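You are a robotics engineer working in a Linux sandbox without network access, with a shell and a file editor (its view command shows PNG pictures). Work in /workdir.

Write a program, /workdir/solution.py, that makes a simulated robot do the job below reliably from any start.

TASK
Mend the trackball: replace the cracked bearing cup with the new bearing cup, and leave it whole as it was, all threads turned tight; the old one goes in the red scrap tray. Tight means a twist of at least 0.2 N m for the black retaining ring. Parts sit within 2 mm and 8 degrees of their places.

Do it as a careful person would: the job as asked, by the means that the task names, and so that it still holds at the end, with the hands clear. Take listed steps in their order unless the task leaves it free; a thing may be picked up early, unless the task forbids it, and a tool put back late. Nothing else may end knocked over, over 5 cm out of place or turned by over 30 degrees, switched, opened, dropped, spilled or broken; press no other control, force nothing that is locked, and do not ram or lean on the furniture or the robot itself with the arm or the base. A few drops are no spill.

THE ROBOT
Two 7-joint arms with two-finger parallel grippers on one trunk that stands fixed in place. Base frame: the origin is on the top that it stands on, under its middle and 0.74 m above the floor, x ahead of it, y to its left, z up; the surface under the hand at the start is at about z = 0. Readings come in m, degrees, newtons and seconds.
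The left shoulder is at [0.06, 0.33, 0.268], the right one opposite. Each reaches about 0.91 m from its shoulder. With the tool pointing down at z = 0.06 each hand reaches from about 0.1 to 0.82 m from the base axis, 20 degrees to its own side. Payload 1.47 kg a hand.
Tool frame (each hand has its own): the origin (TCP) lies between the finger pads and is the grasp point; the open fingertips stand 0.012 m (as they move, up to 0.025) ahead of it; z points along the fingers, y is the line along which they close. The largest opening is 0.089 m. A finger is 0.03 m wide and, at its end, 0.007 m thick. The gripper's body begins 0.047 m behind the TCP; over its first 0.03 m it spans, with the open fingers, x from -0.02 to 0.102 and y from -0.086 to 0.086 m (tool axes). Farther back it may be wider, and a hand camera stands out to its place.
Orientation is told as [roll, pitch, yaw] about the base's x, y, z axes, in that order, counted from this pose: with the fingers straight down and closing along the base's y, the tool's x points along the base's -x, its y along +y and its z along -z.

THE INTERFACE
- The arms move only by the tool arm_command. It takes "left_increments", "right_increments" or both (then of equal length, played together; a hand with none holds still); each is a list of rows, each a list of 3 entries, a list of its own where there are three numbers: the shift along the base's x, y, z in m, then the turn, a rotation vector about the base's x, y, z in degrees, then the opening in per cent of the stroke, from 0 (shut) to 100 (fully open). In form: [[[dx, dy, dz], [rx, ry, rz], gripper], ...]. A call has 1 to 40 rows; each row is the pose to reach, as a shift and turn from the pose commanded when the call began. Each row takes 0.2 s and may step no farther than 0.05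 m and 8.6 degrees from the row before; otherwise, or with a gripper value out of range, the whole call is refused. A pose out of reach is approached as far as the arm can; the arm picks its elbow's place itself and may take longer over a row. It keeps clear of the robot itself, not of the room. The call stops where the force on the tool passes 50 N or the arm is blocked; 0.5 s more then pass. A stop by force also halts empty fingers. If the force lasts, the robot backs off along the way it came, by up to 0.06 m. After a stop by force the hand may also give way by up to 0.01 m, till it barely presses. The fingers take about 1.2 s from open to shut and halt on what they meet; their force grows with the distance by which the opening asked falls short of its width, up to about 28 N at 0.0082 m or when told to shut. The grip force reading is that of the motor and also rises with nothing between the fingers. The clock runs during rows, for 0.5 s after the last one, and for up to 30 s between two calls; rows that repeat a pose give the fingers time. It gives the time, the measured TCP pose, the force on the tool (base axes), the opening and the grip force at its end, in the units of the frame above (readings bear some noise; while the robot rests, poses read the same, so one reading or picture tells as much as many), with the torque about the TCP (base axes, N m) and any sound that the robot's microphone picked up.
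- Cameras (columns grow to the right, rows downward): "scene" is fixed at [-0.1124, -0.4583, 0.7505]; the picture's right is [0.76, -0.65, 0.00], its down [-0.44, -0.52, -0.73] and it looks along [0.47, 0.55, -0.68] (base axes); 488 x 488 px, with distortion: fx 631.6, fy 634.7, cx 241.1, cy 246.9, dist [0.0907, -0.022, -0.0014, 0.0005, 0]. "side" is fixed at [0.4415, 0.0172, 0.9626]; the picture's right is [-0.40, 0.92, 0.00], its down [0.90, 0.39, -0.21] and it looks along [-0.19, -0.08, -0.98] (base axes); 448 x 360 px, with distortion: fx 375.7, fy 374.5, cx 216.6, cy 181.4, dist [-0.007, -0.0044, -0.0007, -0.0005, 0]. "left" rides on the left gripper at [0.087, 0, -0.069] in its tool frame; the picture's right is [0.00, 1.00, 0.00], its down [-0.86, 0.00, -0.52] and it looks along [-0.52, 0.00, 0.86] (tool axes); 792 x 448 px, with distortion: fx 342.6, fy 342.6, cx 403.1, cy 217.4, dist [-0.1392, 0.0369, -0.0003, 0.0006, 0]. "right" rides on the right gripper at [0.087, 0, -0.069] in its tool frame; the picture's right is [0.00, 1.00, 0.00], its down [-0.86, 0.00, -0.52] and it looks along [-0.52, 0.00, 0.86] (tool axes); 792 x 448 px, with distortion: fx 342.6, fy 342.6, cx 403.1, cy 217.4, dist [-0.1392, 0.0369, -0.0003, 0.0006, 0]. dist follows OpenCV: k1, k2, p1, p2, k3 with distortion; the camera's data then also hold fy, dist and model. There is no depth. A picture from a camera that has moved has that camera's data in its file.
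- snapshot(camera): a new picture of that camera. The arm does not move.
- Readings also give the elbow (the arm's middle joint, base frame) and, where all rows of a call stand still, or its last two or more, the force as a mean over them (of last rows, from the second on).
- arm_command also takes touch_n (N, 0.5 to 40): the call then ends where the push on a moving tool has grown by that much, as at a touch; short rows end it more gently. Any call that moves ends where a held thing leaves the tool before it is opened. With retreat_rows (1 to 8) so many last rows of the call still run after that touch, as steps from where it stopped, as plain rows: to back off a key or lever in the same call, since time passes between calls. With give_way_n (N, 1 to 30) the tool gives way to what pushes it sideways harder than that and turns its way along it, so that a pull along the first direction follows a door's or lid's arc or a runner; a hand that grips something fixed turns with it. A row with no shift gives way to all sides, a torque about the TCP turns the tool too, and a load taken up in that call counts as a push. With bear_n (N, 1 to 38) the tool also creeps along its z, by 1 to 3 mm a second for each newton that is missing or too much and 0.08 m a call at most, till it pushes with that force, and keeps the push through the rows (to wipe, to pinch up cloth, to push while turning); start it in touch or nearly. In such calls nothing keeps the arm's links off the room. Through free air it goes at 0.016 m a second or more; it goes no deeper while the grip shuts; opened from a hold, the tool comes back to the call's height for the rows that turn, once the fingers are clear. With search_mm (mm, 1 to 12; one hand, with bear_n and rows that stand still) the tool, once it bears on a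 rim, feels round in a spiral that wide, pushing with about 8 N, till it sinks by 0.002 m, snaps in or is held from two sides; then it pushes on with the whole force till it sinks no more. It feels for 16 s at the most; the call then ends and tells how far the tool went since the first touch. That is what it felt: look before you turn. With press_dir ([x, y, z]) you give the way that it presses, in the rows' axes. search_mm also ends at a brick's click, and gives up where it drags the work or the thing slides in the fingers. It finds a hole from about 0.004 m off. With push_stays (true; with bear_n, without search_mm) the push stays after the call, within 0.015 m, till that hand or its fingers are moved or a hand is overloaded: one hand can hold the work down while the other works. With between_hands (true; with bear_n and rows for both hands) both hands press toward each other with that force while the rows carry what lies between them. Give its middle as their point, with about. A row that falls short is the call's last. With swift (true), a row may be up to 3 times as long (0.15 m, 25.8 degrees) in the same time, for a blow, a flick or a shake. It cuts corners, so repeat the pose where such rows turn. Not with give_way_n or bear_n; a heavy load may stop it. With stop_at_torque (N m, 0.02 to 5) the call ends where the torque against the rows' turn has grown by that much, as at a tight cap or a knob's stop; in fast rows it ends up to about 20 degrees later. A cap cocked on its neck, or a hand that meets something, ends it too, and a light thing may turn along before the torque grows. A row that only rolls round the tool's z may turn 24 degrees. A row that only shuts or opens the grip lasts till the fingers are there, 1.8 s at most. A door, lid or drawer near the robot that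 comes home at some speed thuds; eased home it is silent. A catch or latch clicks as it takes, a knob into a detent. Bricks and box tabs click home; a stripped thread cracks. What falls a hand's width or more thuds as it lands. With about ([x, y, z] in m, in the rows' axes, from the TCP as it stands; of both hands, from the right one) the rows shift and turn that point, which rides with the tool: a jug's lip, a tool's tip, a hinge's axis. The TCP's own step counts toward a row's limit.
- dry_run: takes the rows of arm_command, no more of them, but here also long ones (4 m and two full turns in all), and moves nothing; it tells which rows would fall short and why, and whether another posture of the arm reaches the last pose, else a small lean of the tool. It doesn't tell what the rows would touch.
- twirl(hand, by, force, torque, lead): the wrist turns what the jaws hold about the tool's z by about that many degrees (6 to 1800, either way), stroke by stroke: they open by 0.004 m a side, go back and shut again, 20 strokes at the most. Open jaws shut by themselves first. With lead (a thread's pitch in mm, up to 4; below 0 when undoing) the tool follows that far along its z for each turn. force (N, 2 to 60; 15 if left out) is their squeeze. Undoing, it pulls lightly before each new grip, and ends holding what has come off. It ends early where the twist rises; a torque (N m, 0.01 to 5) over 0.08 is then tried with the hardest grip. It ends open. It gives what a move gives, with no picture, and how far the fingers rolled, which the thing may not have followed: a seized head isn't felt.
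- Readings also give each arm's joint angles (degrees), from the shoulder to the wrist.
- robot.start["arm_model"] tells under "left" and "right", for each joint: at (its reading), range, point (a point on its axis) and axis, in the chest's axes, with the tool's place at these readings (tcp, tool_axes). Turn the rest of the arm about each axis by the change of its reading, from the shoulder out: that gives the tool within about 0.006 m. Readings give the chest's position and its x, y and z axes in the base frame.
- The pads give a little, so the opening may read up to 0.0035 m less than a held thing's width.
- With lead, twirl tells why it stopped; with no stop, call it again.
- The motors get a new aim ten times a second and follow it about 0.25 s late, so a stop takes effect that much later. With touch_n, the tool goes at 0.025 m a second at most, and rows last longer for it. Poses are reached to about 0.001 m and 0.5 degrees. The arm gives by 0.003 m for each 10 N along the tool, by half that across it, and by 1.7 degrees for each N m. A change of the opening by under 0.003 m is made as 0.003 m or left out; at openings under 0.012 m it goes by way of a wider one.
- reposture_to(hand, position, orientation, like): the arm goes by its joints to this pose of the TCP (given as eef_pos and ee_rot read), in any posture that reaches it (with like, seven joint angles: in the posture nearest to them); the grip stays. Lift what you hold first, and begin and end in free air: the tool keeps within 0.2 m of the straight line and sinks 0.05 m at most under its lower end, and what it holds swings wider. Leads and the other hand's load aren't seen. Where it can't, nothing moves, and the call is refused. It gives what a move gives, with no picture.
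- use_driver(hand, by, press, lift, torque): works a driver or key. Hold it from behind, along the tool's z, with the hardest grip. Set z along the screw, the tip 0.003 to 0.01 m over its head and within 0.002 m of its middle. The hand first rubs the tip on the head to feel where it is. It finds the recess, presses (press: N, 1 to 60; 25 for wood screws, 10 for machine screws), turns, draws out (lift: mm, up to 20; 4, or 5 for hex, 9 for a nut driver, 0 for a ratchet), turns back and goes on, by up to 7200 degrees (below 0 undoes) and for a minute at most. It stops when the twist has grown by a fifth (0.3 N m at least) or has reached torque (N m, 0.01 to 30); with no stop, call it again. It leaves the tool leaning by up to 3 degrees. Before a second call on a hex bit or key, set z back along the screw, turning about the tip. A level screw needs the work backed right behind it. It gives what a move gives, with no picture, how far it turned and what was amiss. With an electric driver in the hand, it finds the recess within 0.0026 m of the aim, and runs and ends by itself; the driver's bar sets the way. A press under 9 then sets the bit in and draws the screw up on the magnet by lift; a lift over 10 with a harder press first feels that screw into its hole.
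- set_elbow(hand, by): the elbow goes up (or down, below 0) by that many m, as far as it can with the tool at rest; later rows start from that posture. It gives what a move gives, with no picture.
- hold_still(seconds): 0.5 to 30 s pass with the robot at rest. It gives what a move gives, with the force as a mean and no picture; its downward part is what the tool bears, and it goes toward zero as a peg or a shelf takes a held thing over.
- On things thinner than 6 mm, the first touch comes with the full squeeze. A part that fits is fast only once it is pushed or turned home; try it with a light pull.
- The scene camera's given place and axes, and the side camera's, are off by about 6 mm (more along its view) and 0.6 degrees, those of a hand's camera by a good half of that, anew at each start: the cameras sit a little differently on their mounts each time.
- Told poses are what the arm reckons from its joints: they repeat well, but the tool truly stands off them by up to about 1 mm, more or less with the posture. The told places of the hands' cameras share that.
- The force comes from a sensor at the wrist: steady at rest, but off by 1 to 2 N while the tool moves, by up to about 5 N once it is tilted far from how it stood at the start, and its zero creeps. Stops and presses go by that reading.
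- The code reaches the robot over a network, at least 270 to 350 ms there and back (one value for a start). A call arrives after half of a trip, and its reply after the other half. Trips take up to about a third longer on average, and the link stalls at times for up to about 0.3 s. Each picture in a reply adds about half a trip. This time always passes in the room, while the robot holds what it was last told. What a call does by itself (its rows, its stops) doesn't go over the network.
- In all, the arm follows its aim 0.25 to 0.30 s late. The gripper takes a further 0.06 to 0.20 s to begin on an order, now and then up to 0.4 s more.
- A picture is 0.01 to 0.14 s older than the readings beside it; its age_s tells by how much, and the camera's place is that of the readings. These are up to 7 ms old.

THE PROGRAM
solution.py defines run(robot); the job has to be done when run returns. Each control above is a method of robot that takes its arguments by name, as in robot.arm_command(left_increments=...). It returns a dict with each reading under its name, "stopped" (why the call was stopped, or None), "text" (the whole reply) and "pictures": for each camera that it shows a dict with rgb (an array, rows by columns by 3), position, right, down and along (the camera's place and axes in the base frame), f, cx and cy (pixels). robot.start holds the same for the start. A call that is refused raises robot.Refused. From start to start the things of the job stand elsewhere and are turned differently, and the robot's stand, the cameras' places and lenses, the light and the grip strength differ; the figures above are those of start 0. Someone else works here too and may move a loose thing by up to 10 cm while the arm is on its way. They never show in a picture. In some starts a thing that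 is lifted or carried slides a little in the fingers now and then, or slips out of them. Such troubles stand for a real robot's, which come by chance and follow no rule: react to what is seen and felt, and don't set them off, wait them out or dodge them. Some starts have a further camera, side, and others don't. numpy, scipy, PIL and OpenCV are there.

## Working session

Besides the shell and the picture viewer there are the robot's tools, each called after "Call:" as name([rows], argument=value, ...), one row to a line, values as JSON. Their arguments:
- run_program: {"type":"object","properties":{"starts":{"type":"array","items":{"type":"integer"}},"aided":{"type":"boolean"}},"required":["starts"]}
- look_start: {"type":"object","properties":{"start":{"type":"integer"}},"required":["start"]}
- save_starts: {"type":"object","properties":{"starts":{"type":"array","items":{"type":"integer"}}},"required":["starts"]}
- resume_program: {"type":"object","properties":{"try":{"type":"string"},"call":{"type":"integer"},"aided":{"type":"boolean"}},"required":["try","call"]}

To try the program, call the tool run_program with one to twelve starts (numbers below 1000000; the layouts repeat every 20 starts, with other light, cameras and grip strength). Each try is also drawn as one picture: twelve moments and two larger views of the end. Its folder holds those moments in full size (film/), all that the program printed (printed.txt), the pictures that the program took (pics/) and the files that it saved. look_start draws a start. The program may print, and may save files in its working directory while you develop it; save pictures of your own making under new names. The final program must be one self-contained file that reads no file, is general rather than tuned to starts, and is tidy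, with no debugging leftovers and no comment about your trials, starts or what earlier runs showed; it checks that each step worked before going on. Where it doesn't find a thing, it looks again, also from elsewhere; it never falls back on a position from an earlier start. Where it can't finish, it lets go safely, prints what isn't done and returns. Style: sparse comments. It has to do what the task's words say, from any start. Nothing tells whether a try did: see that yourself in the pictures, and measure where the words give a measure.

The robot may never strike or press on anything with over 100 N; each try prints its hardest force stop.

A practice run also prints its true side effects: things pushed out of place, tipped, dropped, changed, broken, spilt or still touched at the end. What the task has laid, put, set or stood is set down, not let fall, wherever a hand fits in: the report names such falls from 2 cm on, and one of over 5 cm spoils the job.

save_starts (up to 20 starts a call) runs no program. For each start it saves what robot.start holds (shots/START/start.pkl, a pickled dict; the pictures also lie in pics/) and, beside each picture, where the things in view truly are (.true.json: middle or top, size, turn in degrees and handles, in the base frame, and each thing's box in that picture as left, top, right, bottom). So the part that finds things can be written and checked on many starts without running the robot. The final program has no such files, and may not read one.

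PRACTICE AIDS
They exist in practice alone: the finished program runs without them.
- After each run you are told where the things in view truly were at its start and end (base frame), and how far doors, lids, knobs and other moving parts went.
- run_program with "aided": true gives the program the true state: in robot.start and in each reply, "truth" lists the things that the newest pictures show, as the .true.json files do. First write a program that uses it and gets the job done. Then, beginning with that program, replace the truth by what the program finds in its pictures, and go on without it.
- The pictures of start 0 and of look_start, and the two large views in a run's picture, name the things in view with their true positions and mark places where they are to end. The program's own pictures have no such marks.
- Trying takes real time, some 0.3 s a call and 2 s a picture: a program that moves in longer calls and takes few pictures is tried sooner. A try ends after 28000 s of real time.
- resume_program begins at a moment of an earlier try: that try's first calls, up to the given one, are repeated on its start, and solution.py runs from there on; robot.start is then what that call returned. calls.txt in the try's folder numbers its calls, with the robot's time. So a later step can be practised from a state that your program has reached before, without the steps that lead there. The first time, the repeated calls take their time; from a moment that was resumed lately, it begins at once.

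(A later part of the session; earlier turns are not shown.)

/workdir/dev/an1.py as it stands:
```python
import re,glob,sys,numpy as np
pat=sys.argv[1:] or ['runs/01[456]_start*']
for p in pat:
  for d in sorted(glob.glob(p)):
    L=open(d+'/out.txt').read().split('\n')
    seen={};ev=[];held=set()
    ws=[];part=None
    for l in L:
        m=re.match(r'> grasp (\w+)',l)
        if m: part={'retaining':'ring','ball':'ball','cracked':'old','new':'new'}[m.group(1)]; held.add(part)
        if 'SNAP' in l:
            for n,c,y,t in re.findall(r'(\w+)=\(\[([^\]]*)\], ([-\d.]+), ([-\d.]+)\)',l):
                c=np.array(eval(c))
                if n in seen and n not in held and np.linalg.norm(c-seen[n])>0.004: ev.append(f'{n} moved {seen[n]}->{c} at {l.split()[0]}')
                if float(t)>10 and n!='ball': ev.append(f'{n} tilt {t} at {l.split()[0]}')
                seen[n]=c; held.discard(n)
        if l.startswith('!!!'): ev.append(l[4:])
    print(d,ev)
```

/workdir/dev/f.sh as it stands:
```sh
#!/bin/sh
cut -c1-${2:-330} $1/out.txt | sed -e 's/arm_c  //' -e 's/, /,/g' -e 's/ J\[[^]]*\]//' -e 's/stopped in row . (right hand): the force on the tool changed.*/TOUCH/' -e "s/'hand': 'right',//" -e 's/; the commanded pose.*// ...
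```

Call:
run_program(starts=[80,81,82,83,84,85,86,87,88,89,90,91], aided=true)

```text
start 80: the program ran to its end; ended at 339 s after 172 calls; force stops 0; side effects: none; picture: runs/025_start80/film.png
truly, at the start (base frame, m): new bearing cup middle [0.399, -0.155, 0.021], turned 105.0 degrees; red ball middle [0.295, 0.0, 0.049], turned -90.0 degrees; black retaining ring middle [0.295, 0.0, 0.043], turned -90.0 degrees; cracked bearing cup middle [0.295, 0.0, 0.035], turned -90.0 degrees; scrap tray top [0.282, -0.185, 0.014], turned -132.0 degrees; red scrap tray middle [0.282, -0.185, 0.019], turned -132.0 degrees; leaflet middle [0.597, 0.002, 0.133], turned -94.0 degrees; trackball housing middle [0.295, 0.0, 0.024], turned -90.0 degrees; blue kit board middle [0.305, 0.0, 0.009], turned -90.0 degrees
truly, at the end (base frame, m): new bearing cup middle [0.295, 0.001, 0.035], turned 30.0 degrees; red ball middle [0.295, 0.001, 0.049], turned -93.0 degrees; black retaining ring middle [0.295, 0.0, 0.043], turned -91.0 degrees; cracked bearing cup middle [0.282, -0.184, 0.025], turned -90.0 degrees; scrap tray top [0.282, -0.185, 0.014], turned -132.0 degrees; trackball housing middle [0.295, 0.0, 0.024], turned -91.0 degrees; blue kit board middle [0.305, 0.0, 0.009], turned -90.0 degrees; red scrap tray middle [0.282, -0.185, 0.019], turned -132.0 degrees; leaflet middle [0.597, 0.002, 0.133], turned -94.0 degrees
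The trackball is mended.

start 81: the program ran to its end; ended at 320 s after 173 calls; force stops 0; side effects: none; picture: runs/025_start81/film.png
truly, at the start (base frame, m): new bearing cup middle [0.293, -0.099, 0.021], turned -54.0 degrees; red ball middle [0.245, 0.1, 0.049], turned -90.0 degrees; black retaining ring middle [0.245, 0.1, 0.043], turned -90.0 degrees; scrap tray top [0.2, -0.105, 0.014], turned -90.0 degrees; leaflet middle [0.52, 0.155, 0.133], turned -88.0 degrees; red scrap tray middle [0.2, -0.105, 0.019], turned -90.0 degrees; trackball housing middle [0.245, 0.1, 0.024], turned -90.0 degrees; blue kit board middle [0.255, 0.1, 0.009], turned -90.0 degrees
truly, at the end (base frame, m): new bearing cup middle [0.244, 0.1, 0.035], turned -93.0 degrees; red ball middle [0.244, 0.1, 0.049], turned -95.0 degrees; black retaining ring middle [0.245, 0.1, 0.043], turned -93.0 degrees; cracked bearing cup middle [0.199, -0.104, 0.025], turned -89.0 degrees; scrap tray top [0.2, -0.105, 0.014], turned -90.0 degrees; trackball housing middle [0.245, 0.1, 0.024], turned -91.0 degrees; blue kit board middle [0.255, 0.1, 0.009], turned -90.0 degrees; red scrap tray middle [0.2, -0.105, 0.019], turned -90.0 degrees; leaflet middle [0.52, 0.155, 0.133], turned -88.0 degrees; second keyboard half middle [0.198, 0.737, 0.021], turned -90.0 degrees
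The trackball is mended.

start 82: the program ran to its end; ended at 336 s after 171 calls; force stops 0; side effects: none; picture: runs/025_start82/film.png
truly, at the start (base frame, m): new bearing cup middle [0.344, -0.148, 0.021], turned -146.0 degrees; red ball middle [0.295, 0.05, 0.049], turned -90.0 degrees; black retaining ring middle [0.295, 0.05, 0.043], turned -90.0 degrees; scrap tray top [0.25, -0.155, 0.014], turned -90.0 degrees; leaflet middle [0.555, -0.058, 0.133], turned -91.0 degrees; trackball housing middle [0.295, 0.05, 0.024], turned -90.0 degrees; blue kit board middle [0.305, 0.05, 0.009], turned -90.0 degrees; red scrap tray middle [0.25, -0.155, 0.019], turned -90.0 degrees
truly, at the end (base frame, m): new bearing cup middle [0.295, 0.05, 0.035], turned 150.0 degrees; red ball middle [0.295, 0.05, 0.049], turned -93.0 degrees; black retaining ring middle [0.295, 0.05, 0.043], turned -93.0 degrees; cracked bearing cup middle [0.251, -0.155, 0.025], turned -89.0 degrees; scrap tray top [0.25, -0.155, 0.014], turned -90.0 degrees; trackball housing middle [0.295, 0.05, 0.024], turned -91.0 degrees; blue kit board middle [0.305, 0.05, 0.009], turned -90.0 degrees; red scrap tray middle [0.25, -0.155, 0.019], turned -90.0 degrees; leaflet middle [0.555, -0.058, 0.133], turned -91.0 degrees; second keyboard half middle [0.248, 0.687, 0.021], turned -90.0 degrees
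The trackball is mended.

start 83: the program ran to its end; ended at 328 s after 178 calls; force stops 0; side effects: none; picture: runs/025_start83/film.png
truly, at the start (base frame, m): new bearing cup middle [0.403, -0.05, 0.021], turned -68.0 degrees; red ball middle [0.295, 0.1, 0.049], turned -90.0 degrees; black retaining ring middle [0.295, 0.1, 0.043], turned -90.0 degrees; cracked bearing cup middle [0.295, 0.1, 0.035], turned -90.0 degrees; scrap tray top [0.25, -0.105, 0.014], turned -90.0 degrees; leaflet middle [0.558, 0.041, 0.133], turned -91.0 degrees; red scrap tray middle [0.25, -0.105, 0.019], turned -90.0 degrees; trackball housing middle [0.295, 0.1, 0.024], turned -90.0 degrees; blue kit board middle [0.305, 0.1, 0.009], turned -90.0 degrees
truly, at the end (base frame, m): new bearing cup middle [0.295, 0.1, 0.035], turned -92.0 degrees; red ball middle [0.295, 0.1, 0.049], turned -91.0 degrees; black retaining ring middle [0.295, 0.1, 0.043], turned -94.0 degrees; cracked bearing cup middle [0.25, -0.104, 0.025], turned -89.0 degrees; scrap tray top [0.25, -0.105, 0.014], turned -90.0 degrees; trackball housing middle [0.295, 0.1, 0.024], turned -91.0 degrees; red scrap tray middle [0.25, -0.105, 0.019], turned -90.0 degrees; blue kit board middle [0.305, 0.1, 0.009], turned -90.0 degrees; leaflet middle [0.558, 0.041, 0.133], turned -91.0 degrees; second keyboard half middle [0.248, 0.737, 0.021], turned -90.0 degrees
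The trackball is mended.

start 84: the program ran to its end; ended at 315 s after 171 calls; force stops 0; side effects: none; picture: runs/025_start84/film.png
truly, at the start (base frame, m): new bearing cup middle [0.285, -0.059, 0.021], turned -90.0 degrees; red ball middle [0.245, 0.15, 0.049], turned -90.0 degrees; black retaining ring middle [0.245, 0.15, 0.043], turned -90.0 degrees; scrap tray top [0.2, -0.055, 0.014], turned -90.0 degrees; leaflet middle [0.537, 0.117, 0.133], turned -96.0 degrees; red scrap tray middle [0.2, -0.055, 0.019], turned -90.0 degrees; trackball housing middle [0.245, 0.15, 0.024], turned -90.0 degrees; blue kit board middle [0.255, 0.15, 0.009], turned -90.0 degrees
truly, at the end (base frame, m): new bearing cup middle [0.244, 0.15, 0.035], turned -92.0 degrees; red ball middle [0.244, 0.15, 0.049], turned -91.0 degrees; black retaining ring middle [0.245, 0.15, 0.043], turned -93.0 degrees; cracked bearing cup middle [0.201, -0.056, 0.025], turned -89.0 degrees; scrap tray top [0.2, -0.055, 0.014], turned -90.0 degrees; red scrap tray middle [0.2, -0.055, 0.019], turned -90.0 degrees; trackball housing middle [0.245, 0.15, 0.024], turned -91.0 degrees; blue kit board middle [0.255, 0.15, 0.009], turned -90.0 degrees; leaflet middle [0.537, 0.117, 0.133], turned -96.0 degrees
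The trackball is mended.

start 85: the program ran to its end; ended at 306 s after 171 calls; force stops 0; side effects: none; picture: runs/025_start85/film.png
truly, at the start (base frame, m): new bearing cup middle [0.302, -0.06, 0.021], turned -46.0 degrees; red ball middle [0.245, 0.1, 0.049], turned -90.0 degrees; black retaining ring middle [0.245, 0.1, 0.043], turned -90.0 degrees; scrap tray top [0.2, -0.105, 0.014], turned -90.0 degrees; leaflet middle [0.558, 0.002, 0.133], turned -89.0 degrees; red scrap tray middle [0.2, -0.105, 0.019], turned -90.0 degrees; trackball housing middle [0.245, 0.1, 0.024], turned -90.0 degrees; blue kit board middle [0.255, 0.1, 0.009], turned -90.0 degrees
truly, at the end (base frame, m): new bearing cup middle [0.245, 0.1, 0.035], turned -91.0 degrees; red ball middle [0.245, 0.1, 0.049], turned -91.0 degrees; black retaining ring middle [0.245, 0.1, 0.043], turned -92.0 degrees; cracked bearing cup middle [0.201, -0.105, 0.025], turned -89.0 degrees; scrap tray top [0.2, -0.105, 0.014], turned -90.0 degrees; trackball housing middle [0.245, 0.1, 0.024], turned -91.0 degrees; blue kit board middle [0.255, 0.1, 0.009], turned -90.0 degrees; red scrap tray middle [0.2, -0.105, 0.019], turned -90.0 degrees; leaflet middle [0.558, 0.002, 0.133], turned -89.0 degrees
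The trackball is mended.

start 86: the program ran to its end; ended at 350 s after 176 calls; force stops 0; side effects: none; picture: runs/025_start86/film.png
truly, at the start (base frame, m): new bearing cup middle [0.428, -0.028, 0.018], turned -179.0 degrees; red ball middle [0.295, 0.05, 0.049], turned -90.0 degrees; black retaining ring middle [0.295, 0.05, 0.043], turned -90.0 degrees; cracked bearing cup middle [0.295, 0.05, 0.035], turned -90.0 degrees; scrap tray top [0.269, -0.093, 0.014], turned -52.0 degrees; leaflet middle [0.587, -0.051, 0.133], turned -89.0 degrees; red scrap tray middle [0.269, -0.093, 0.019], turned -52.0 degrees; trackball housing middle [0.295, 0.05, 0.024], turned -90.0 degrees; blue kit board middle [0.305, 0.05, 0.009], turned -90.0 degrees
truly, at the end (base frame, m): new bearing cup middle [0.295, 0.05, 0.035], turned 148.0 degrees; red ball middle [0.295, 0.05, 0.049], turned -90.0 degrees; black retaining ring middle [0.295, 0.05, 0.043], turned -62.0 degrees; cracked bearing cup middle [0.269, -0.093, 0.025], turned -89.0 degrees; scrap tray top [0.269, -0.093, 0.014], turned -52.0 degrees; trackball housing middle [0.295, 0.05, 0.024], turned -91.0 degrees; blue kit board middle [0.305, 0.05, 0.009], turned -90.0 degrees; red scrap tray middle [0.269, -0.093, 0.019], turned -52.0 degrees; leaflet middle [0.587, -0.051, 0.133], turned -89.0 degrees; second keyboard half middle [0.248, 0.687, 0.021], turned -90.0 degrees
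The trackball is mended.

start 87: the program ran to its end; ended at 331 s after 172 calls; force stops 0; side effects: none; picture: runs/025_start87/film.png
truly, at the start (base frame, m): new bearing cup middle [0.314, -0.121, 0.021], turned 137.0 degrees; red ball middle [0.245, 0.0, 0.049], turned -90.0 degrees; black retaining ring middle [0.245, 0.0, 0.043], turned -90.0 degrees; scrap tray top [0.2, -0.205, 0.014], turned -90.0 degrees; leaflet middle [0.517, -0.035, 0.133], turned -84.0 degrees; trackball housing middle [0.245, 0.0, 0.024], turned -90.0 degrees; blue kit board middle [0.255, 0.0, 0.009], turned -90.0 degrees; red scrap tray middle [0.2, -0.205, 0.019], turned -90.0 degrees
truly, at the end (base frame, m): new bearing cup middle [0.245, 0.0, 0.035], turned 149.0 degrees; red ball middle [0.245, 0.0, 0.049], turned -93.0 degrees; black retaining ring middle [0.245, 0.0, 0.043], turned -142.0 degrees; cracked bearing cup middle [0.209, -0.182, 0.025], turned -89.0 degrees; scrap tray top [0.2, -0.205, 0.014], turned -90.0 degrees; trackball housing middle [0.245, 0.0, 0.024], turned -91.0 degrees; blue kit board middle [0.255, 0.0, 0.009], turned -90.0 degrees; leaflet middle [0.517, -0.035, 0.133], turned -84.0 degrees; red scrap tray middle [0.2, -0.205, 0.019], turned -90.0 degrees
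The trackball is mended.

start 88: the program ran to its end; ended at 316 s after 171 calls; force stops 0; side effects: none; picture: runs/025_start88/film.png
truly, at the start (base frame, m): new bearing cup middle [0.308, -0.086, 0.021], turned -21.0 degrees; red ball middle [0.245, 0.1, 0.049], turned -90.0 degrees; black retaining ring middle [0.245, 0.1, 0.043], turned -90.0 degrees; scrap tray top [0.194, -0.05, 0.014], turned -62.0 degrees; leaflet middle [0.53, 0.054, 0.133], turned -87.0 degrees; trackball housing middle [0.245, 0.1, 0.024], turned -90.0 degrees; red scrap tray middle [0.194, -0.05, 0.019], turned -62.0 degrees; blue kit board middle [0.255, 0.1, 0.009], turned -90.0 degrees
truly, at the end (base frame, m): new bearing cup middle [0.245, 0.1, 0.035], turned -91.0 degrees; red ball middle [0.245, 0.1, 0.049], turned -89.0 degrees; black retaining ring middle [0.245, 0.1, 0.043], turned -92.0 degrees; cracked bearing cup middle [0.195, -0.05, 0.025], turned -89.0 degrees; scrap tray top [0.194, -0.05, 0.014], turned -62.0 degrees; trackball housing middle [0.245, 0.1, 0.024], turned -91.0 degrees; red scrap tray middle [0.194, -0.05, 0.019], turned -62.0 degrees; blue kit board middle [0.255, 0.1, 0.009], turned -90.0 degrees; leaflet middle [0.53, 0.054, 0.133], turned -87.0 degrees
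The trackball is mended.

start 89: the program ran to its end; ended at 336 s after 185 calls; force stops 0; side effects: none; picture: runs/025_start89/film.png
truly, at the start (base frame, m): new bearing cup middle [0.385, -0.058, 0.021], turned -106.0 degrees; red ball middle [0.295, 0.05, 0.049], turned -90.0 degrees; black retaining ring middle [0.295, 0.05, 0.043], turned -90.0 degrees; cracked bearing cup middle [0.295, 0.05, 0.035], turned -90.0 degrees; scrap tray top [0.25, -0.082, 0.014], turned -167.0 degrees; trackball housing middle [0.295, 0.05, 0.024], turned -90.0 degrees; blue kit board middle [0.305, 0.05, 0.009], turned -90.0 degrees; leaflet middle [0.598, 0.07, 0.133], turned -91.0 degrees; red scrap tray middle [0.25, -0.082, 0.019], turned -167.0 degrees
truly, at the end (base frame, m): new bearing cup middle [0.295, 0.05, 0.035], turned -92.0 degrees; red ball middle [0.295, 0.05, 0.049], turned -92.0 degrees; black retaining ring middle [0.295, 0.05, 0.043], turned -92.0 degrees; cracked bearing cup middle [0.25, -0.081, 0.025], turned -90.0 degrees; scrap tray top [0.25, -0.082, 0.014], turned -167.0 degrees; trackball housing middle [0.295, 0.05, 0.024], turned -91.0 degrees; blue kit board middle [0.305, 0.05, 0.009], turned -90.0 degrees; red scrap tray middle [0.25, -0.082, 0.019], turned -167.0 degrees; leaflet middle [0.598, 0.07, 0.133], turned -91.0 degrees; second keyboard half middle [0.248, 0.687, 0.021], turned -90.0 degrees
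! the new cup is not in the fingers as it should be
The trackball is mended.

start 90: the program ran to its end; ended at 331 s after 183 calls; force stops 0; side effects: none; picture: runs/025_start90/film.png
truly, at the start (base frame, m): new bearing cup middle [0.321, -0.019, 0.021], turned -53.0 degrees; red ball middle [0.245, 0.2, 0.049], turned -90.0 degrees; black retaining ring middle [0.245, 0.2, 0.043], turned -90.0 degrees; scrap tray top [0.2, -0.005, 0.014], turned -90.0 degrees; leaflet middle [0.54, 0.223, 0.133], turned -91.0 degrees; trackball housing middle [0.245, 0.2, 0.024], turned -90.0 degrees; red scrap tray middle [0.2, -0.005, 0.019], turned -90.0 degrees; blue kit board middle [0.255, 0.2, 0.009], turned -90.0 degrees
truly, at the end (base frame, m): new bearing cup middle [0.245, 0.2, 0.035], turned -91.0 degrees; red ball middle [0.245, 0.2, 0.049], turned -89.0 degrees; black retaining ring middle [0.245, 0.2, 0.043], turned -92.0 degrees; cracked bearing cup middle [0.199, -0.005, 0.025], turned -80.0 degrees; scrap tray top [0.2, -0.005, 0.014], turned -90.0 degrees; red scrap tray middle [0.2, -0.005, 0.019], turned -90.0 degrees; trackball housing middle [0.245, 0.2, 0.024], turned -91.0 degrees; blue kit board middle [0.255, 0.2, 0.009], turned -90.0 degrees; leaflet middle [0.54, 0.223, 0.133], turned -91.0 degrees
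The trackball is mended.

start 91: the program ran to its end; ended at 324 s after 171 calls; force stops 0; side effects: none; picture: runs/025_start91/film.png
truly, at the start (base frame, m): new bearing cup middle [0.29, -0.025, 0.021], turned -117.0 degrees; red ball middle [0.245, 0.15, 0.049], turned -90.0 degrees; black retaining ring middle [0.245, 0.15, 0.043], turned -90.0 degrees; scrap tray top [0.2, -0.055, 0.014], turned -90.0 degrees; leaflet middle [0.527, 0.152, 0.133], turned -79.0 degrees; trackball housing middle [0.245, 0.15, 0.024], turned -90.0 degrees; blue kit board middle [0.255, 0.15, 0.009], turned -90.0 degrees; red scrap tray middle [0.2, -0.055, 0.019], turned -90.0 degrees
truly, at the end (base frame, m): new bearing cup middle [0.245, 0.15, 0.035], turned -89.0 degrees; red ball middle [0.245, 0.15, 0.049], turned -93.0 degrees; black retaining ring middle [0.245, 0.15, 0.043], turned -62.0 degrees; cracked bearing cup middle [0.199, -0.055, 0.025], turned -89.0 degrees; scrap tray top [0.2, -0.055, 0.014], turned -90.0 degrees; red scrap tray middle [0.2, -0.055, 0.019], turned -90.0 degrees; trackball housing middle [0.245, 0.15, 0.024], turned -91.0 degrees; blue kit board middle [0.255, 0.15, 0.009], turned -90.0 degrees; leaflet middle [0.527, 0.152, 0.133], turned -79.0 degrees
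The trackball is mended.
```

```bash
cd /workdir && python3 dev/an1.py 'runs/025_start*'; n=$(grep -n "!!! Setback" runs/025_start89/out.txt | head -1 | cut -d: -f1); dev/f.sh runs/025_start89 230 | sed -n "$((n-12)),$((n+22))p"; echo; grep -o "ring=([^)]*)" runs/025_start87/out.txt | tr '\n' ' '; grep -h "twirl" runs/025_start87/out.txt | sed 's/ J\[[^]]*\]//' | cut -c1-300; grep -h "set_down ->" runs/025_*/out.txt | awk '{printf "%.1f ", $4*1000; if(NR%6==0) printf "| "}'
```

```text
runs/025_start80 []
runs/025_start81 []
runs/025_start82 []
runs/025_start83 ['ring moved [ 0.337 -0.013  0.023]->[ 0.349 -0.074  0.023] at #100']
runs/025_start84 []
runs/025_start85 []
runs/025_start86 ['new tilt 25 at #7', 'new moved [ 0.428 -0.028  0.018]->[ 0.46  -0.028  0.011] at #31']
runs/025_start87 []
runs/025_start88 []
runs/025_start89 ['Setback the new cup is not in the fingers as it should be']
runs/025_start90 []
runs/025_start91 []
> fit_new_cup
  #94 t173.9 p[0.3301,0.0508,0.0999] r[0.0,0.1,-0.3] F[0.0,-0.3,-0.3] w0.0499 g0.0
  #95 SNAP
> find new cup
  #97 t176.9 p[0.42,-0.0573,0.0999] r[0.0,0.2,0.2] F[-0.2,-0.1,-0.2] w0.0499 g0.1
  #98 SNAP
= locate new cup -> Pose([0.385,-0.0573,0.0205] tilt [-0.0,-0.0] q 0.88)
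= find new cup -> Pose([0.385,-0.0573,0.0205] tilt [-0.0,-0.0] q 0.88)
> grasp new cup Pose([0.385,-0.0573,0.0205] tilt [-0.0,-0.0] q 0.88)
  #100 t179.8 p[0.385,-0.0568,0.0728] r[-0.3,-0.3,0.1] F[0.1,-0.2,-0.1] w0.0499 g0.0
  #101 arm_c {'touch_n': 5} t181.8 p[0.3845,-0.0571,0.0483] r[-0.3,-0.3,0.1] F[-0.1,-0.1,0.0] w0.0499 g0.2
  #102 t183.9 p[0.3846,-0.057,0.0474] r[-0.3,-0.3,0.1] F[-0.1,-0.1,0.0] w0.0 g19.6
!!! Setback the new cup is not in the fingers as it should be
> recover
  #103 t186.0 p[0.3845,-0.057,0.0478] r[-0.3,-0.3,0.1] F[0.0,-0.3,0.0] w0.0504 g0.0
  #104 t187.8 p[0.3846,-0.0572,0.0997] r[-0.3,-0.3,0.1] F[0.4,-0.2,-0.5] w0.0504 g0.1
> fit_new_cup
  #106 t190.0 p[0.3296,0.0512,0.0995] r[0.1,0.1,0.0] F[-0.2,-0.4,-0.4] w0.0504 g0.2
  #107 SNAP new=([0.349,-0.069,0.021],-107.0,0)
> find new cup
  #109 t193.0 p[0.4208,-0.058,0.0998] r[0.1,0.1,-0.1] F[-0.2,-0.3,-0.2] w0.0504 g0.0
  #110 SNAP
= locate new cup -> Pose([0.3483,-0.0682,0.0205] tilt [-0.0,0.0] q 0.75)
  #112 t195.9 p[0.3831,-0.0682,0.1] r[0.1,0.1,-0.1] F[0.2,-0.1,0.0] w0.0504 g0.1
  #113 SNAP
= locate new cup -> Pose([0.3486,-0.0681,0.0205] tilt [-0.0,0.0] q 0.80)
= find new cup -> Pose([0.3486,-0.0681,0.0205] tilt [-0.0,0.0] q 0.80)
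> grasp new cup Pose([0.3486,-0.0681,0.0205] tilt [-0.0,0.0] q 0.80)
  #115 t198.8 p[0.3484,-0.0679,0.0732] r[-0.2,-0.3,-0.2] F[0.2,-0.4,0.0] w0.0504 g0.0
  #116 arm_c {'touch_n': 5} t200.9 p[0.3484,-0.0682,0.048] r[-0.2,-0.3,-0.2] F[0.0,-0.3,0.1] w0.0504 g0.1
  #117 t203.2 p[0.3484,-0.0683,0.0481] r[-0.2,-0.3,-0.2] F[0.2,-0.4,0.1] w0.0408 g23.7
= bead_angle -> 13.53
> press_home
> set_down [0.2947,0.0506,0.0345] [16.25,136.3]
  #118 t205.1 p[0.3487,-0.068,0.0984] r[-0.2,-0.3,-0.2] F[0.1,-0.3,-0.4] w0.0408 g23.9

ring=([0.245, 0.0, 0.043], -90.0, 0) ring=([0.271, 0.195, 0.023], 90.0, 0) ring=([0.245, 0.0, 0.047], 90.0, 0) ring=([0.245, 0.0, 0.043], -142.0, 0)   #39 twirl {'hand': 'right', 'by': -720, 'force': 30, 'torque': 1.0, 'lead': np.float64(-2.0)} t102.1 p[0.2452, 0.0002, 0.0659] r[-0.1, -0.6, 29.8] F[0.0, -0.5, -0.1] w0.0584 g26.4 fingers rolled: -570.0 strokes: 4 stopped: it has come off its thread and is still held
  #157 twirl {'hand': 'right', 'by': 1080, 'force': 30, 'torque': 0.4, 'lead': np.float64(2.0)} t308.5 p[0.244, 0.0004, 0.0574] r[0.1, 0.2, 172.9] F[0.5, -0.3, 0.3] w0.0728 g0.1 fingers rolled: 584.0 strokes: 5 stopped: the twist at the wrist rose to the torque asked for
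0.4 -0.1 0.1 2.1 0.4 0.2 | 0.7 -0.8 0.3 -0.3 1.1 -0.2 | -0.1 -0.6 0.2 10.9 0.7 -0.1 | 0.4 0.1 -0.0 0.2 0.8 -0.0 | 0.2 -0.5 0.2 0.3 0.2 -0.5 | 0.4 -0.3 0.6 -0.1 -0.3 0.3 | -0.1 0.2 0.9 0.2 -0.1 -0.0 | 0.8 0.0 0.2 9.9 0.8 0.3 | 0.4 0.5 0.2 -0.2 0.3 0.2 | 0.9 -0.6 0.3 0.2 0.1 0.4 | 1.0 0.0 -0.5 11.1 0.5 -0.0 | 0.7 -4.6 -0.6 9.9 0.9 0.1 | 
```

```bash
cd /workdir && sed -n 385,800p dev/core.py
```

```text
    def grip(self, opening):
        self.opening = opening
        self.shift((0, 0, 0))

    def raise_elbow(self):
        if abs(self.read('joint angles')[2]) > 50:
            self.reply = self.robot.set_elbow(hand=self.side, by=0.15)
            self.aim = self.position

    def twirl(self, by, torque):
        """Turn what the fingers hold along a 2 mm thread; gives the angle and why it stopped."""
        self.reply = self.robot.twirl(hand=self.side, by=by, force=30, torque=torque, lead=np.sign(by) * 2.0)
        self.aim = self.position
        return abs(float(self.reply['fingers rolled'])), self.reply['stopped'] or ''


class Job:
    def __init__(self, robot):
        self.robot = robot
        self.arm = Arm(robot, 'right')
        self.mount, self.cast = np.zeros(6), np.zeros(3)
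        self.seat = self.tray = self.rest = self.held = self.view = None
        self.places, self.spots, self.snags = {}, [], []
        self.sag = 0.0
        self.old_beads = None

    # Seeing

    def snapshot(self):
        self.view = View(self.robot.snapshot(camera='right')['pictures']['right'], self.mount, self.cast)
        return self.view

    def look(self, choices):
        self.arm.rise(TRAVEL)
        self.arm.go(choices)
        self.arm.raise_elbow()
        return self.snapshot()

    def look_at(self, point, height=TRAVEL, yaws=YAWS):
        return self.look((at_height(point, height) + turned([VIEW_LEAD, 0, 0], yaw), yaw) for yaw in yaws)

    def surveys(self):
        """Views of the board from high up, each from another place."""
        middle = 0.05 if self.seat is None else self.seat[1] - 0.04
        for spot in ((0.24, middle), (0.33, middle - 0.13), (0.33, min(middle + 0.16, 0.22)), (0.38, middle)):
            yield self.look((at_height(place, SURVEY_HEIGHT), 0) for place in (spot, (0.30, 0.05)))

    def inspect(self, part, near):
        """Look closely at where a part should be; gives its pose or None."""
        # The leaflet stands just beyond the board: go there only for a part that is really seen.
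        aim = np.minimum(near, (self.seat[0] + 0.135, 1, 1))
        for _ in range(3):
            pose = self.look_at(aim).locate(part, near, self.seat)
            if pose is None:
                self.places.pop(part, None)
                return None
            if part is BALL and np.linalg.norm(pose.centre - at_height(self.seat, BALL.seated)) < 0.005:
                pose = pose._replace(centre=at_height(self.seat, BALL.seated))
            self.places[part] = near = pose.centre
            if apart(near, aim) < 0.01:
                break
            aim = near
        return pose

    def find(self, part):
        pose = self.inspect(part, self.places[part]) if part in self.places else None
        if pose:
            return pose
        heights = [z + part.height / 2 for z in (TABLE, BOARD, HOUSING)]
        for view in self.surveys():
            self.tray = view.tray(self.seat) or self.tray
            for tilts in (LEVEL, TILTS[1::2]):
                guesses = view.search(part.arcs, part.tint, self.seat + (0.04, 0, 0), (0.18, 0.36), 0.002, heights, tilts)
                for guess in guesses[:2]:
                    if guess.quality > (0.5 if tilts is LEVEL else 0.3):
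                        pose = self.inspect(part, guess.centre)
                        if pose:
                            return pose
        raise Unfinished(f'the {part.name} is nowhere to be seen')

    def calibrate(self, centre):
        """Look at the ring from three sides to learn the camera's error; tells whether that worked."""
        views, poses = [], []
        for height, yaws in ((0.15, YAWS), (TRAVEL, (-120, 120)), (TRAVEL, YAWS)):
            view = self.look_at(centre, height, yaws)
            found = view.search(RING_ARCS, BLACK, centre, 0.025, 0.0015, [RING.seated + z for z in (-0.007, 0, 0.007)])
            pose = view.refine(RING_ARCS, found[0], rise=0.005) if found else None
            if pose is None or pose.quality < 0.55:
                return False
            views.append(view)
            poses.append(pose)
        mount = mount_error(views, poses)
        if mount is None:
            return False
        self.mount = mount
        view.aim(mount)
        pose = view.locate(RING, centre, centre)
        if pose:
            self.seat = at_height(pose.centre, 0)
            self.places = {part: at_height(self.seat, part.seated) for part in (RING, BALL, OLD_CUP)}
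        return pose is not None

    def find_trackball(self):
        for view in self.surveys():
            self.cast = self.cast + np.median(view.colours, (0, 1)) * (0, 1, 1)
            view = View(view.picture, self.mount, self.cast)
            for guess in view.search(RING_ARCS, BLACK, np.array([0.28, 0.05, RING.seated]), (0.12, 0.35), 0.002)[:3]:
                if view.tinted(RED, at_height(guess.centre, 0.056)) and self.calibrate(guess.centre):
                    return
        raise Unfinished('the trackball is nowhere to be seen')

    def find_tray(self):
        for view in self.surveys():
            self.tray = view.tray(self.seat)
            if self.tray:
                return view
        raise Unfinished('the scrap tray is nowhere to be seen')

    def find_rest(self):
        for view in self.surveys():
            for guess in view.search(REST_ARCS, None, at_height(self.seat, BOARD), (0.11, 0.28), 0.002)[:1]:
                close = self.look_at(guess.centre)
                for match in close.search(REST_ARCS, None, guess.centre, 0.015, 0.001)[:1]:
                    if match.quality > 0.7:
                        self.rest = close.refine(REST_ARCS, match).centre
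                        return
        raise Unfinished('the ball rest is nowhere to be seen')

    def take_stock(self):
        self.find_trackball()
        view = self.find_tray()
        self.spots = view.free_spots(self.seat)
        self.find_rest()
        self.find(NEW_CUP)

    # Handling

    def clear_the_way(self):
        idle = Arm(self.robot, 'left')
        idle.rise(0.38, step=0.04)
        aside = np.array([0.36, 0.58, 0.40])
        idle.move(aside, idle.yaw + idle.bearing(aside) - idle.bearing(idle.position))
        self.arm.rise(0.35, step=0.04)
        self.arm.move(np.array([0.30, 0.0, 0.35]), 0)

    def room(self, points, part):
        """The least distance from points to the things that stand round a part."""
        gaps = [outside(points, self.seat, HOUSING_SIZE, 0)]
        gaps += [outside(points, *self.tray)] if self.tray else []
        gaps += [apart(points, place) - other.width / 2 for other, place in self.places.items() if other is not part]
        return np.min(gaps, 0)

    def grasp_yaws(self, part, pose):
        """Yaws to take a part by, the best first: across its lean, with room for the fingers."""
        yaws = YAWS
        if not upright(pose):
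            yaws = ((np.degrees(np.arctan2(pose.axis[1], pose.axis[0])) + 90) % 180 - 90,) + YAWS
        if self.room(pose.centre, part) > 0:
            reach = part.opening / 2 + 0.008
            fingers = [(x, y, 0) for x in (-0.015, 0, 0.015) for y in (-reach, reach)]
            yaws = sorted(yaws, key=lambda yaw: -min(0.004, self.room(pose.centre + turned(fingers, yaw), part).min()))
        return sorted(yaws, key=lambda yaw: sum(abs(yaw - snag) < 40 for snag in self.snags))

    def check_hold(self):
        if abs(self.arm.read('width') - self.held.width + 0.001) > 0.0035:
            raise Setback(f'the {self.held.name} is not in the fingers as it should be')

    def grasp(self, part, pose):
        arm, target = self.arm, pose.centre + part.grip * UP
        arm.opening = part.opening
        arm.go([(target + 0.025 * UP, yaw) for yaw in self.grasp_yaws(part, pose)], target[2])
        if arm.lower(target[2], touch=5) and arm.position[2] > target[2] + 0.002:
            self.snags.append(arm.yaw)
            raise Setback(f'the fingers met something over the {part.name}')
        arm.grip(0)
        self.held, self.snags = part, []
        self.sag = np.linalg.norm(pose.axis[:2]) * part.width / 3
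        self.check_hold()

    def unscrew(self, pose):
        self.held = None
        if pose.centre[2] > RING.seated + 0.0015:
            # A ring that only lies on its thread gives no sign of coming off, so it is started first.
            self.arm.shift((0, 0, 0), rests=4, bear_n=6)
            self.arm.twirl(150, TIGHTEN)
        for torque in (1.0, 1.0, 1.5):
            stopped = self.arm.twirl(-720, torque)[1]
            if 'come off' in stopped:
                self.held = RING
                return self.check_hold()
            if 'nothing' in stopped:
                break
        raise Setback('the ring does not come off')

    def fetch(self, part):
        """Take a part and tell how it stood; one that leans is first stood on the board."""
        for _ in range(2):
            pose = self.find(part)
            self.grasp(part, pose)
            if upright(pose):
                if part is RING and apart(pose.centre, self.seat) < 0.005:
                    self.unscrew(pose)
                return pose
            self.park()
        raise Setback(f'the {part.name} does not stand straight')

    def carry(self, goal, yaws):
        """Take the held part to over a place, no higher than need be."""
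        arm, part = self.arm, self.held
        hang = part.grip + part.height / 2 + self.sag
        way = np.linspace(at_height(arm.position, CARRY + hang), at_height(goal, CARRY + hang), 60)
        ball_in = part is not BALL and apart(self.places.get(BALL, self.seat), self.seat) < 0.03
        over = np.flatnonzero((apart(way, self.seat) < 0.06) & ball_in)
        way[over, 2] = OVER_BALL + hang
        arm.rise(way[0, 2], step=0.015)
        self.check_hold()
        for k in sorted({*over[:1], *over[-1:]} - {0, len(way) - 1}):
            self.travel(way[k], yaws)
        self.travel(way[-1], yaws, goal[2] + part.grip)

    def travel(self, target, yaws, down_to=None):
        self.places[self.held] = at_height(target, BOARD + self.held.height / 2)
        self.arm.go([(target, yaw) for yaw in yaws], down_to, step=0.03)
        self.check_hold()

    def set_down(self, goal, yaws=YAWS):
        """Lower the held part till it touches; gives how far it then is over the goal."""
        self.carry(goal, yaws)
        self.places[self.held] = goal
        return self.touch_down(goal + (self.held.grip + self.sag) * UP)

    def touch_down(self, target):
        self.arm.rise(target[2] + 0.018)
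        self.arm.move(target + 0.018 * UP, step=0.02)
        self.arm.lower(target[2] - 0.016, touch=3)
        self.check_hold()
        return self.arm.position[2] - target[2]

    def release(self):
        part, self.held = self.held, None
        self.arm.grip(part.opening)
        self.arm.rise(TRAVEL)

    def centre_ball(self, goal):
        """A ball that has slid in the fingers would roll off its rest: move it over the middle."""
        along_pads = turned([1, 0, 0], self.arm.yaw)
        for _ in range(3):
            slid = self.snapshot().ball_offset(goal + 0.002 * UP, along_pads)
            if abs(slid) < 0.0045:
                return
            self.touch_down(at_height(self.arm.position - slid * along_pads, goal[2] + BALL.grip))

    def stand(self, spot, floor):
        """Leave the held part on a surface; gives its pose as seen afterwards, or None."""
        part, goal = self.held, at_height(spot, floor + self.held.height / 2)
        if self.set_down(goal) > 0.011:
            raise Setback(f'something is under the {part.name}')
        if part is BALL:
            self.centre_ball(goal)
        self.release()
        return self.inspect(part, goal)

    def park(self):
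        part = self.held
        if part is BALL:
            return self.stand(self.rest, BALL_REST)
        free = [spot for spot in self.spots if self.room(spot, part) > 0.042 and apart(spot, self.rest) > 0.07]
        if not free:
            raise Unfinished(f'there is no room to put the {part.name} down')
        try:
            return self.stand(free[0], BOARD)
        except Setback:
            self.spots = [spot for spot in self.spots if apart(spot, free[0]) > 0.04]
            raise

    def recover(self):
        """Get the hand empty and clear, setting down what it still holds."""
        for _ in range(3):
            try:
                if self.held and abs(self.arm.read('width') - self.held.width + 0.001) < 0.0035:
                    self.park()
                else:
                    self.held = None
                    self.arm.grip(min(STROKE, max(self.arm.read('width') + 0.008, 0.05)))
                return self.arm.rise(TRAVEL)
            except Setback:
                continue
        raise Unfinished('the hand cannot get clear')

    def attempt(self, step):
        for _ in range(ATTEMPTS):
            try:
                return step()
            except Setback as setback:
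                reason = setback
                self.recover()
        raise Unfinished(str(reason))

    # The steps

    def take_ring_off(self):
        self.fetch(RING)
        self.park()

    def take_ball_out(self):
        self.fetch(BALL)
        pose = self.park()
        if pose is None or apart(pose.centre, self.rest) > 0.005:
            raise Setback('the ball is not on its rest')

    def in_tray(self, pose):
        return pose is not None and outside(pose.centre, *self.tray) < -0.02 and pose.centre[2] < 0.03

    def tray_spot(self):
        """The tray's middle, or a place in it farther out where that is too near the shoulder."""
        spots = level_grid(self.tray[0], 0.024, 0.002).reshape(-1, 3)
        spots = spots[outside(spots, *self.tray) < -0.032]
        cramped = np.maximum(NEAREST - apart(spots, SHOULDERS['right']), 0)
        return spots[np.argmin(apart(spots, self.tray[0]) + 3 * cramped)]

    def scrap_old_cup(self):
        self.find_tray()
        pose = self.fetch(OLD_CUP)
        if self.old_beads is None:
            self.old_beads = self.view.bead_angle(pose.centre)
        pose = self.stand(self.tray_spot(), TRAY_FLOOR)
        self.find_tray()
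        if not self.in_tray(pose):
            raise Setback('the cracked cup is not in the tray')

    def check_seated(self, part, proud=0.0):
        home = at_height(self.seat, part.seated + proud)
        pose = self.inspect(part, home)
        if pose is None or not upright(pose) or np.linalg.norm(pose.centre - home) > 0.002:
            raise Setback(f'the {part.name} does not sit right')
        return pose

    def press_home(self, proud=0.0, yaws=YAWS):
        """Leave the held part so far over its place, feeling for the way in if it catches."""
        part, home = self.held, at_height(self.seat, self.held.seated + proud)
        if self.set_down(home, yaws) > 0.002:
            self.arm.shift((0, 0, 0), rests=2, bear_n=8, search_mm=3)
        self.arm.shift((0, 0, 0), rests=4, bear_n=6)
        self.check_hold()
        if self.arm.position[2] - part.grip - home[2] > 0.005:
            raise Setback(f'the {part.name} does not go home')
        self.release()
        return self.check_seated(part, proud)

    def fit_new_cup(self):
        view = self.look_at(self.seat)
        for match in view.search(COLLAR_ARCS, None, at_height(self.seat, COLLAR_TOP), 0.01, 0.001)[:1]:
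            collar = view.refine(COLLAR_ARCS, match)
            if collar.quality > 0.8:
                self.seat = at_height(collar.centre, 0)
        pose = self.fetch(NEW_CUP)
        yaw = (self.arm.yaw + self.old_beads - self.view.bead_angle(pose.centre) + 80) % 120 - 80
        self.press_home(yaws=(yaw, yaw + 120))

    def put_ball_back(self):
        self.fetch(BALL)
        if self.set_down(at_height(self.seat, BALL.seated)) > 0.009:
            raise Setback('the ball does not go in')
        self.release()
        self.check_seated(BALL)

    def screw_ring_on(self):
        self.fetch(RING)
        self.grasp(RING, self.press_home(THREAD_START))
        self.held = None
        self.arm.shift((0, 0, 0), rests=4, bear_n=6)
        angle, stopped = self.arm.twirl(1080, TIGHTEN)
        self.arm.grip(0.076)
        self.check_seated(RING)
        if 'rose to the torque' not in stopped or angle < 360:
            raise Setback('the ring is not tight on its thread')

    def check_scrap(self):
        self.find_tray()
        if not self.in_tray(self.find(OLD_CUP)):
            self.scrap_old_cup()

    def withdraw(self):
        self.recover()
        self.arm.go([(np.array([0.30, 0.0, 0.22]), 0)])


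def run(robot):
    job = Job(robot)
    steps = [('move the left hand aside', job.clear_the_way),
             ('find the trackball and its parts', job.take_stock),
             ('take the ring off', job.take_ring_off),
             ('take the ball out', job.take_ball_out),
             ('put the cracked cup in the scrap tray', job.scrap_old_cup),
             ('fit the new cup', job.fit_new_cup),
             ('put the ball back', job.put_ball_back),
             ('screw the ring on tight', job.screw_ring_on),
             ('check that the cracked cup is still in the tray', job.check_scrap)]
    try:
        while steps:
            job.attempt(steps[0][1])
            steps.pop(0)
        print('The trackball is mended.')
    except Exception as reason:
        print(f'Stopped: {reason}. Not done:', '; '.join(name for name, _ in steps))
    try:
        job.withdraw()
    except (Setback, Unfinished, robot.Refused) as reason:
        print(f'The hand is not clear: {reason}')
```

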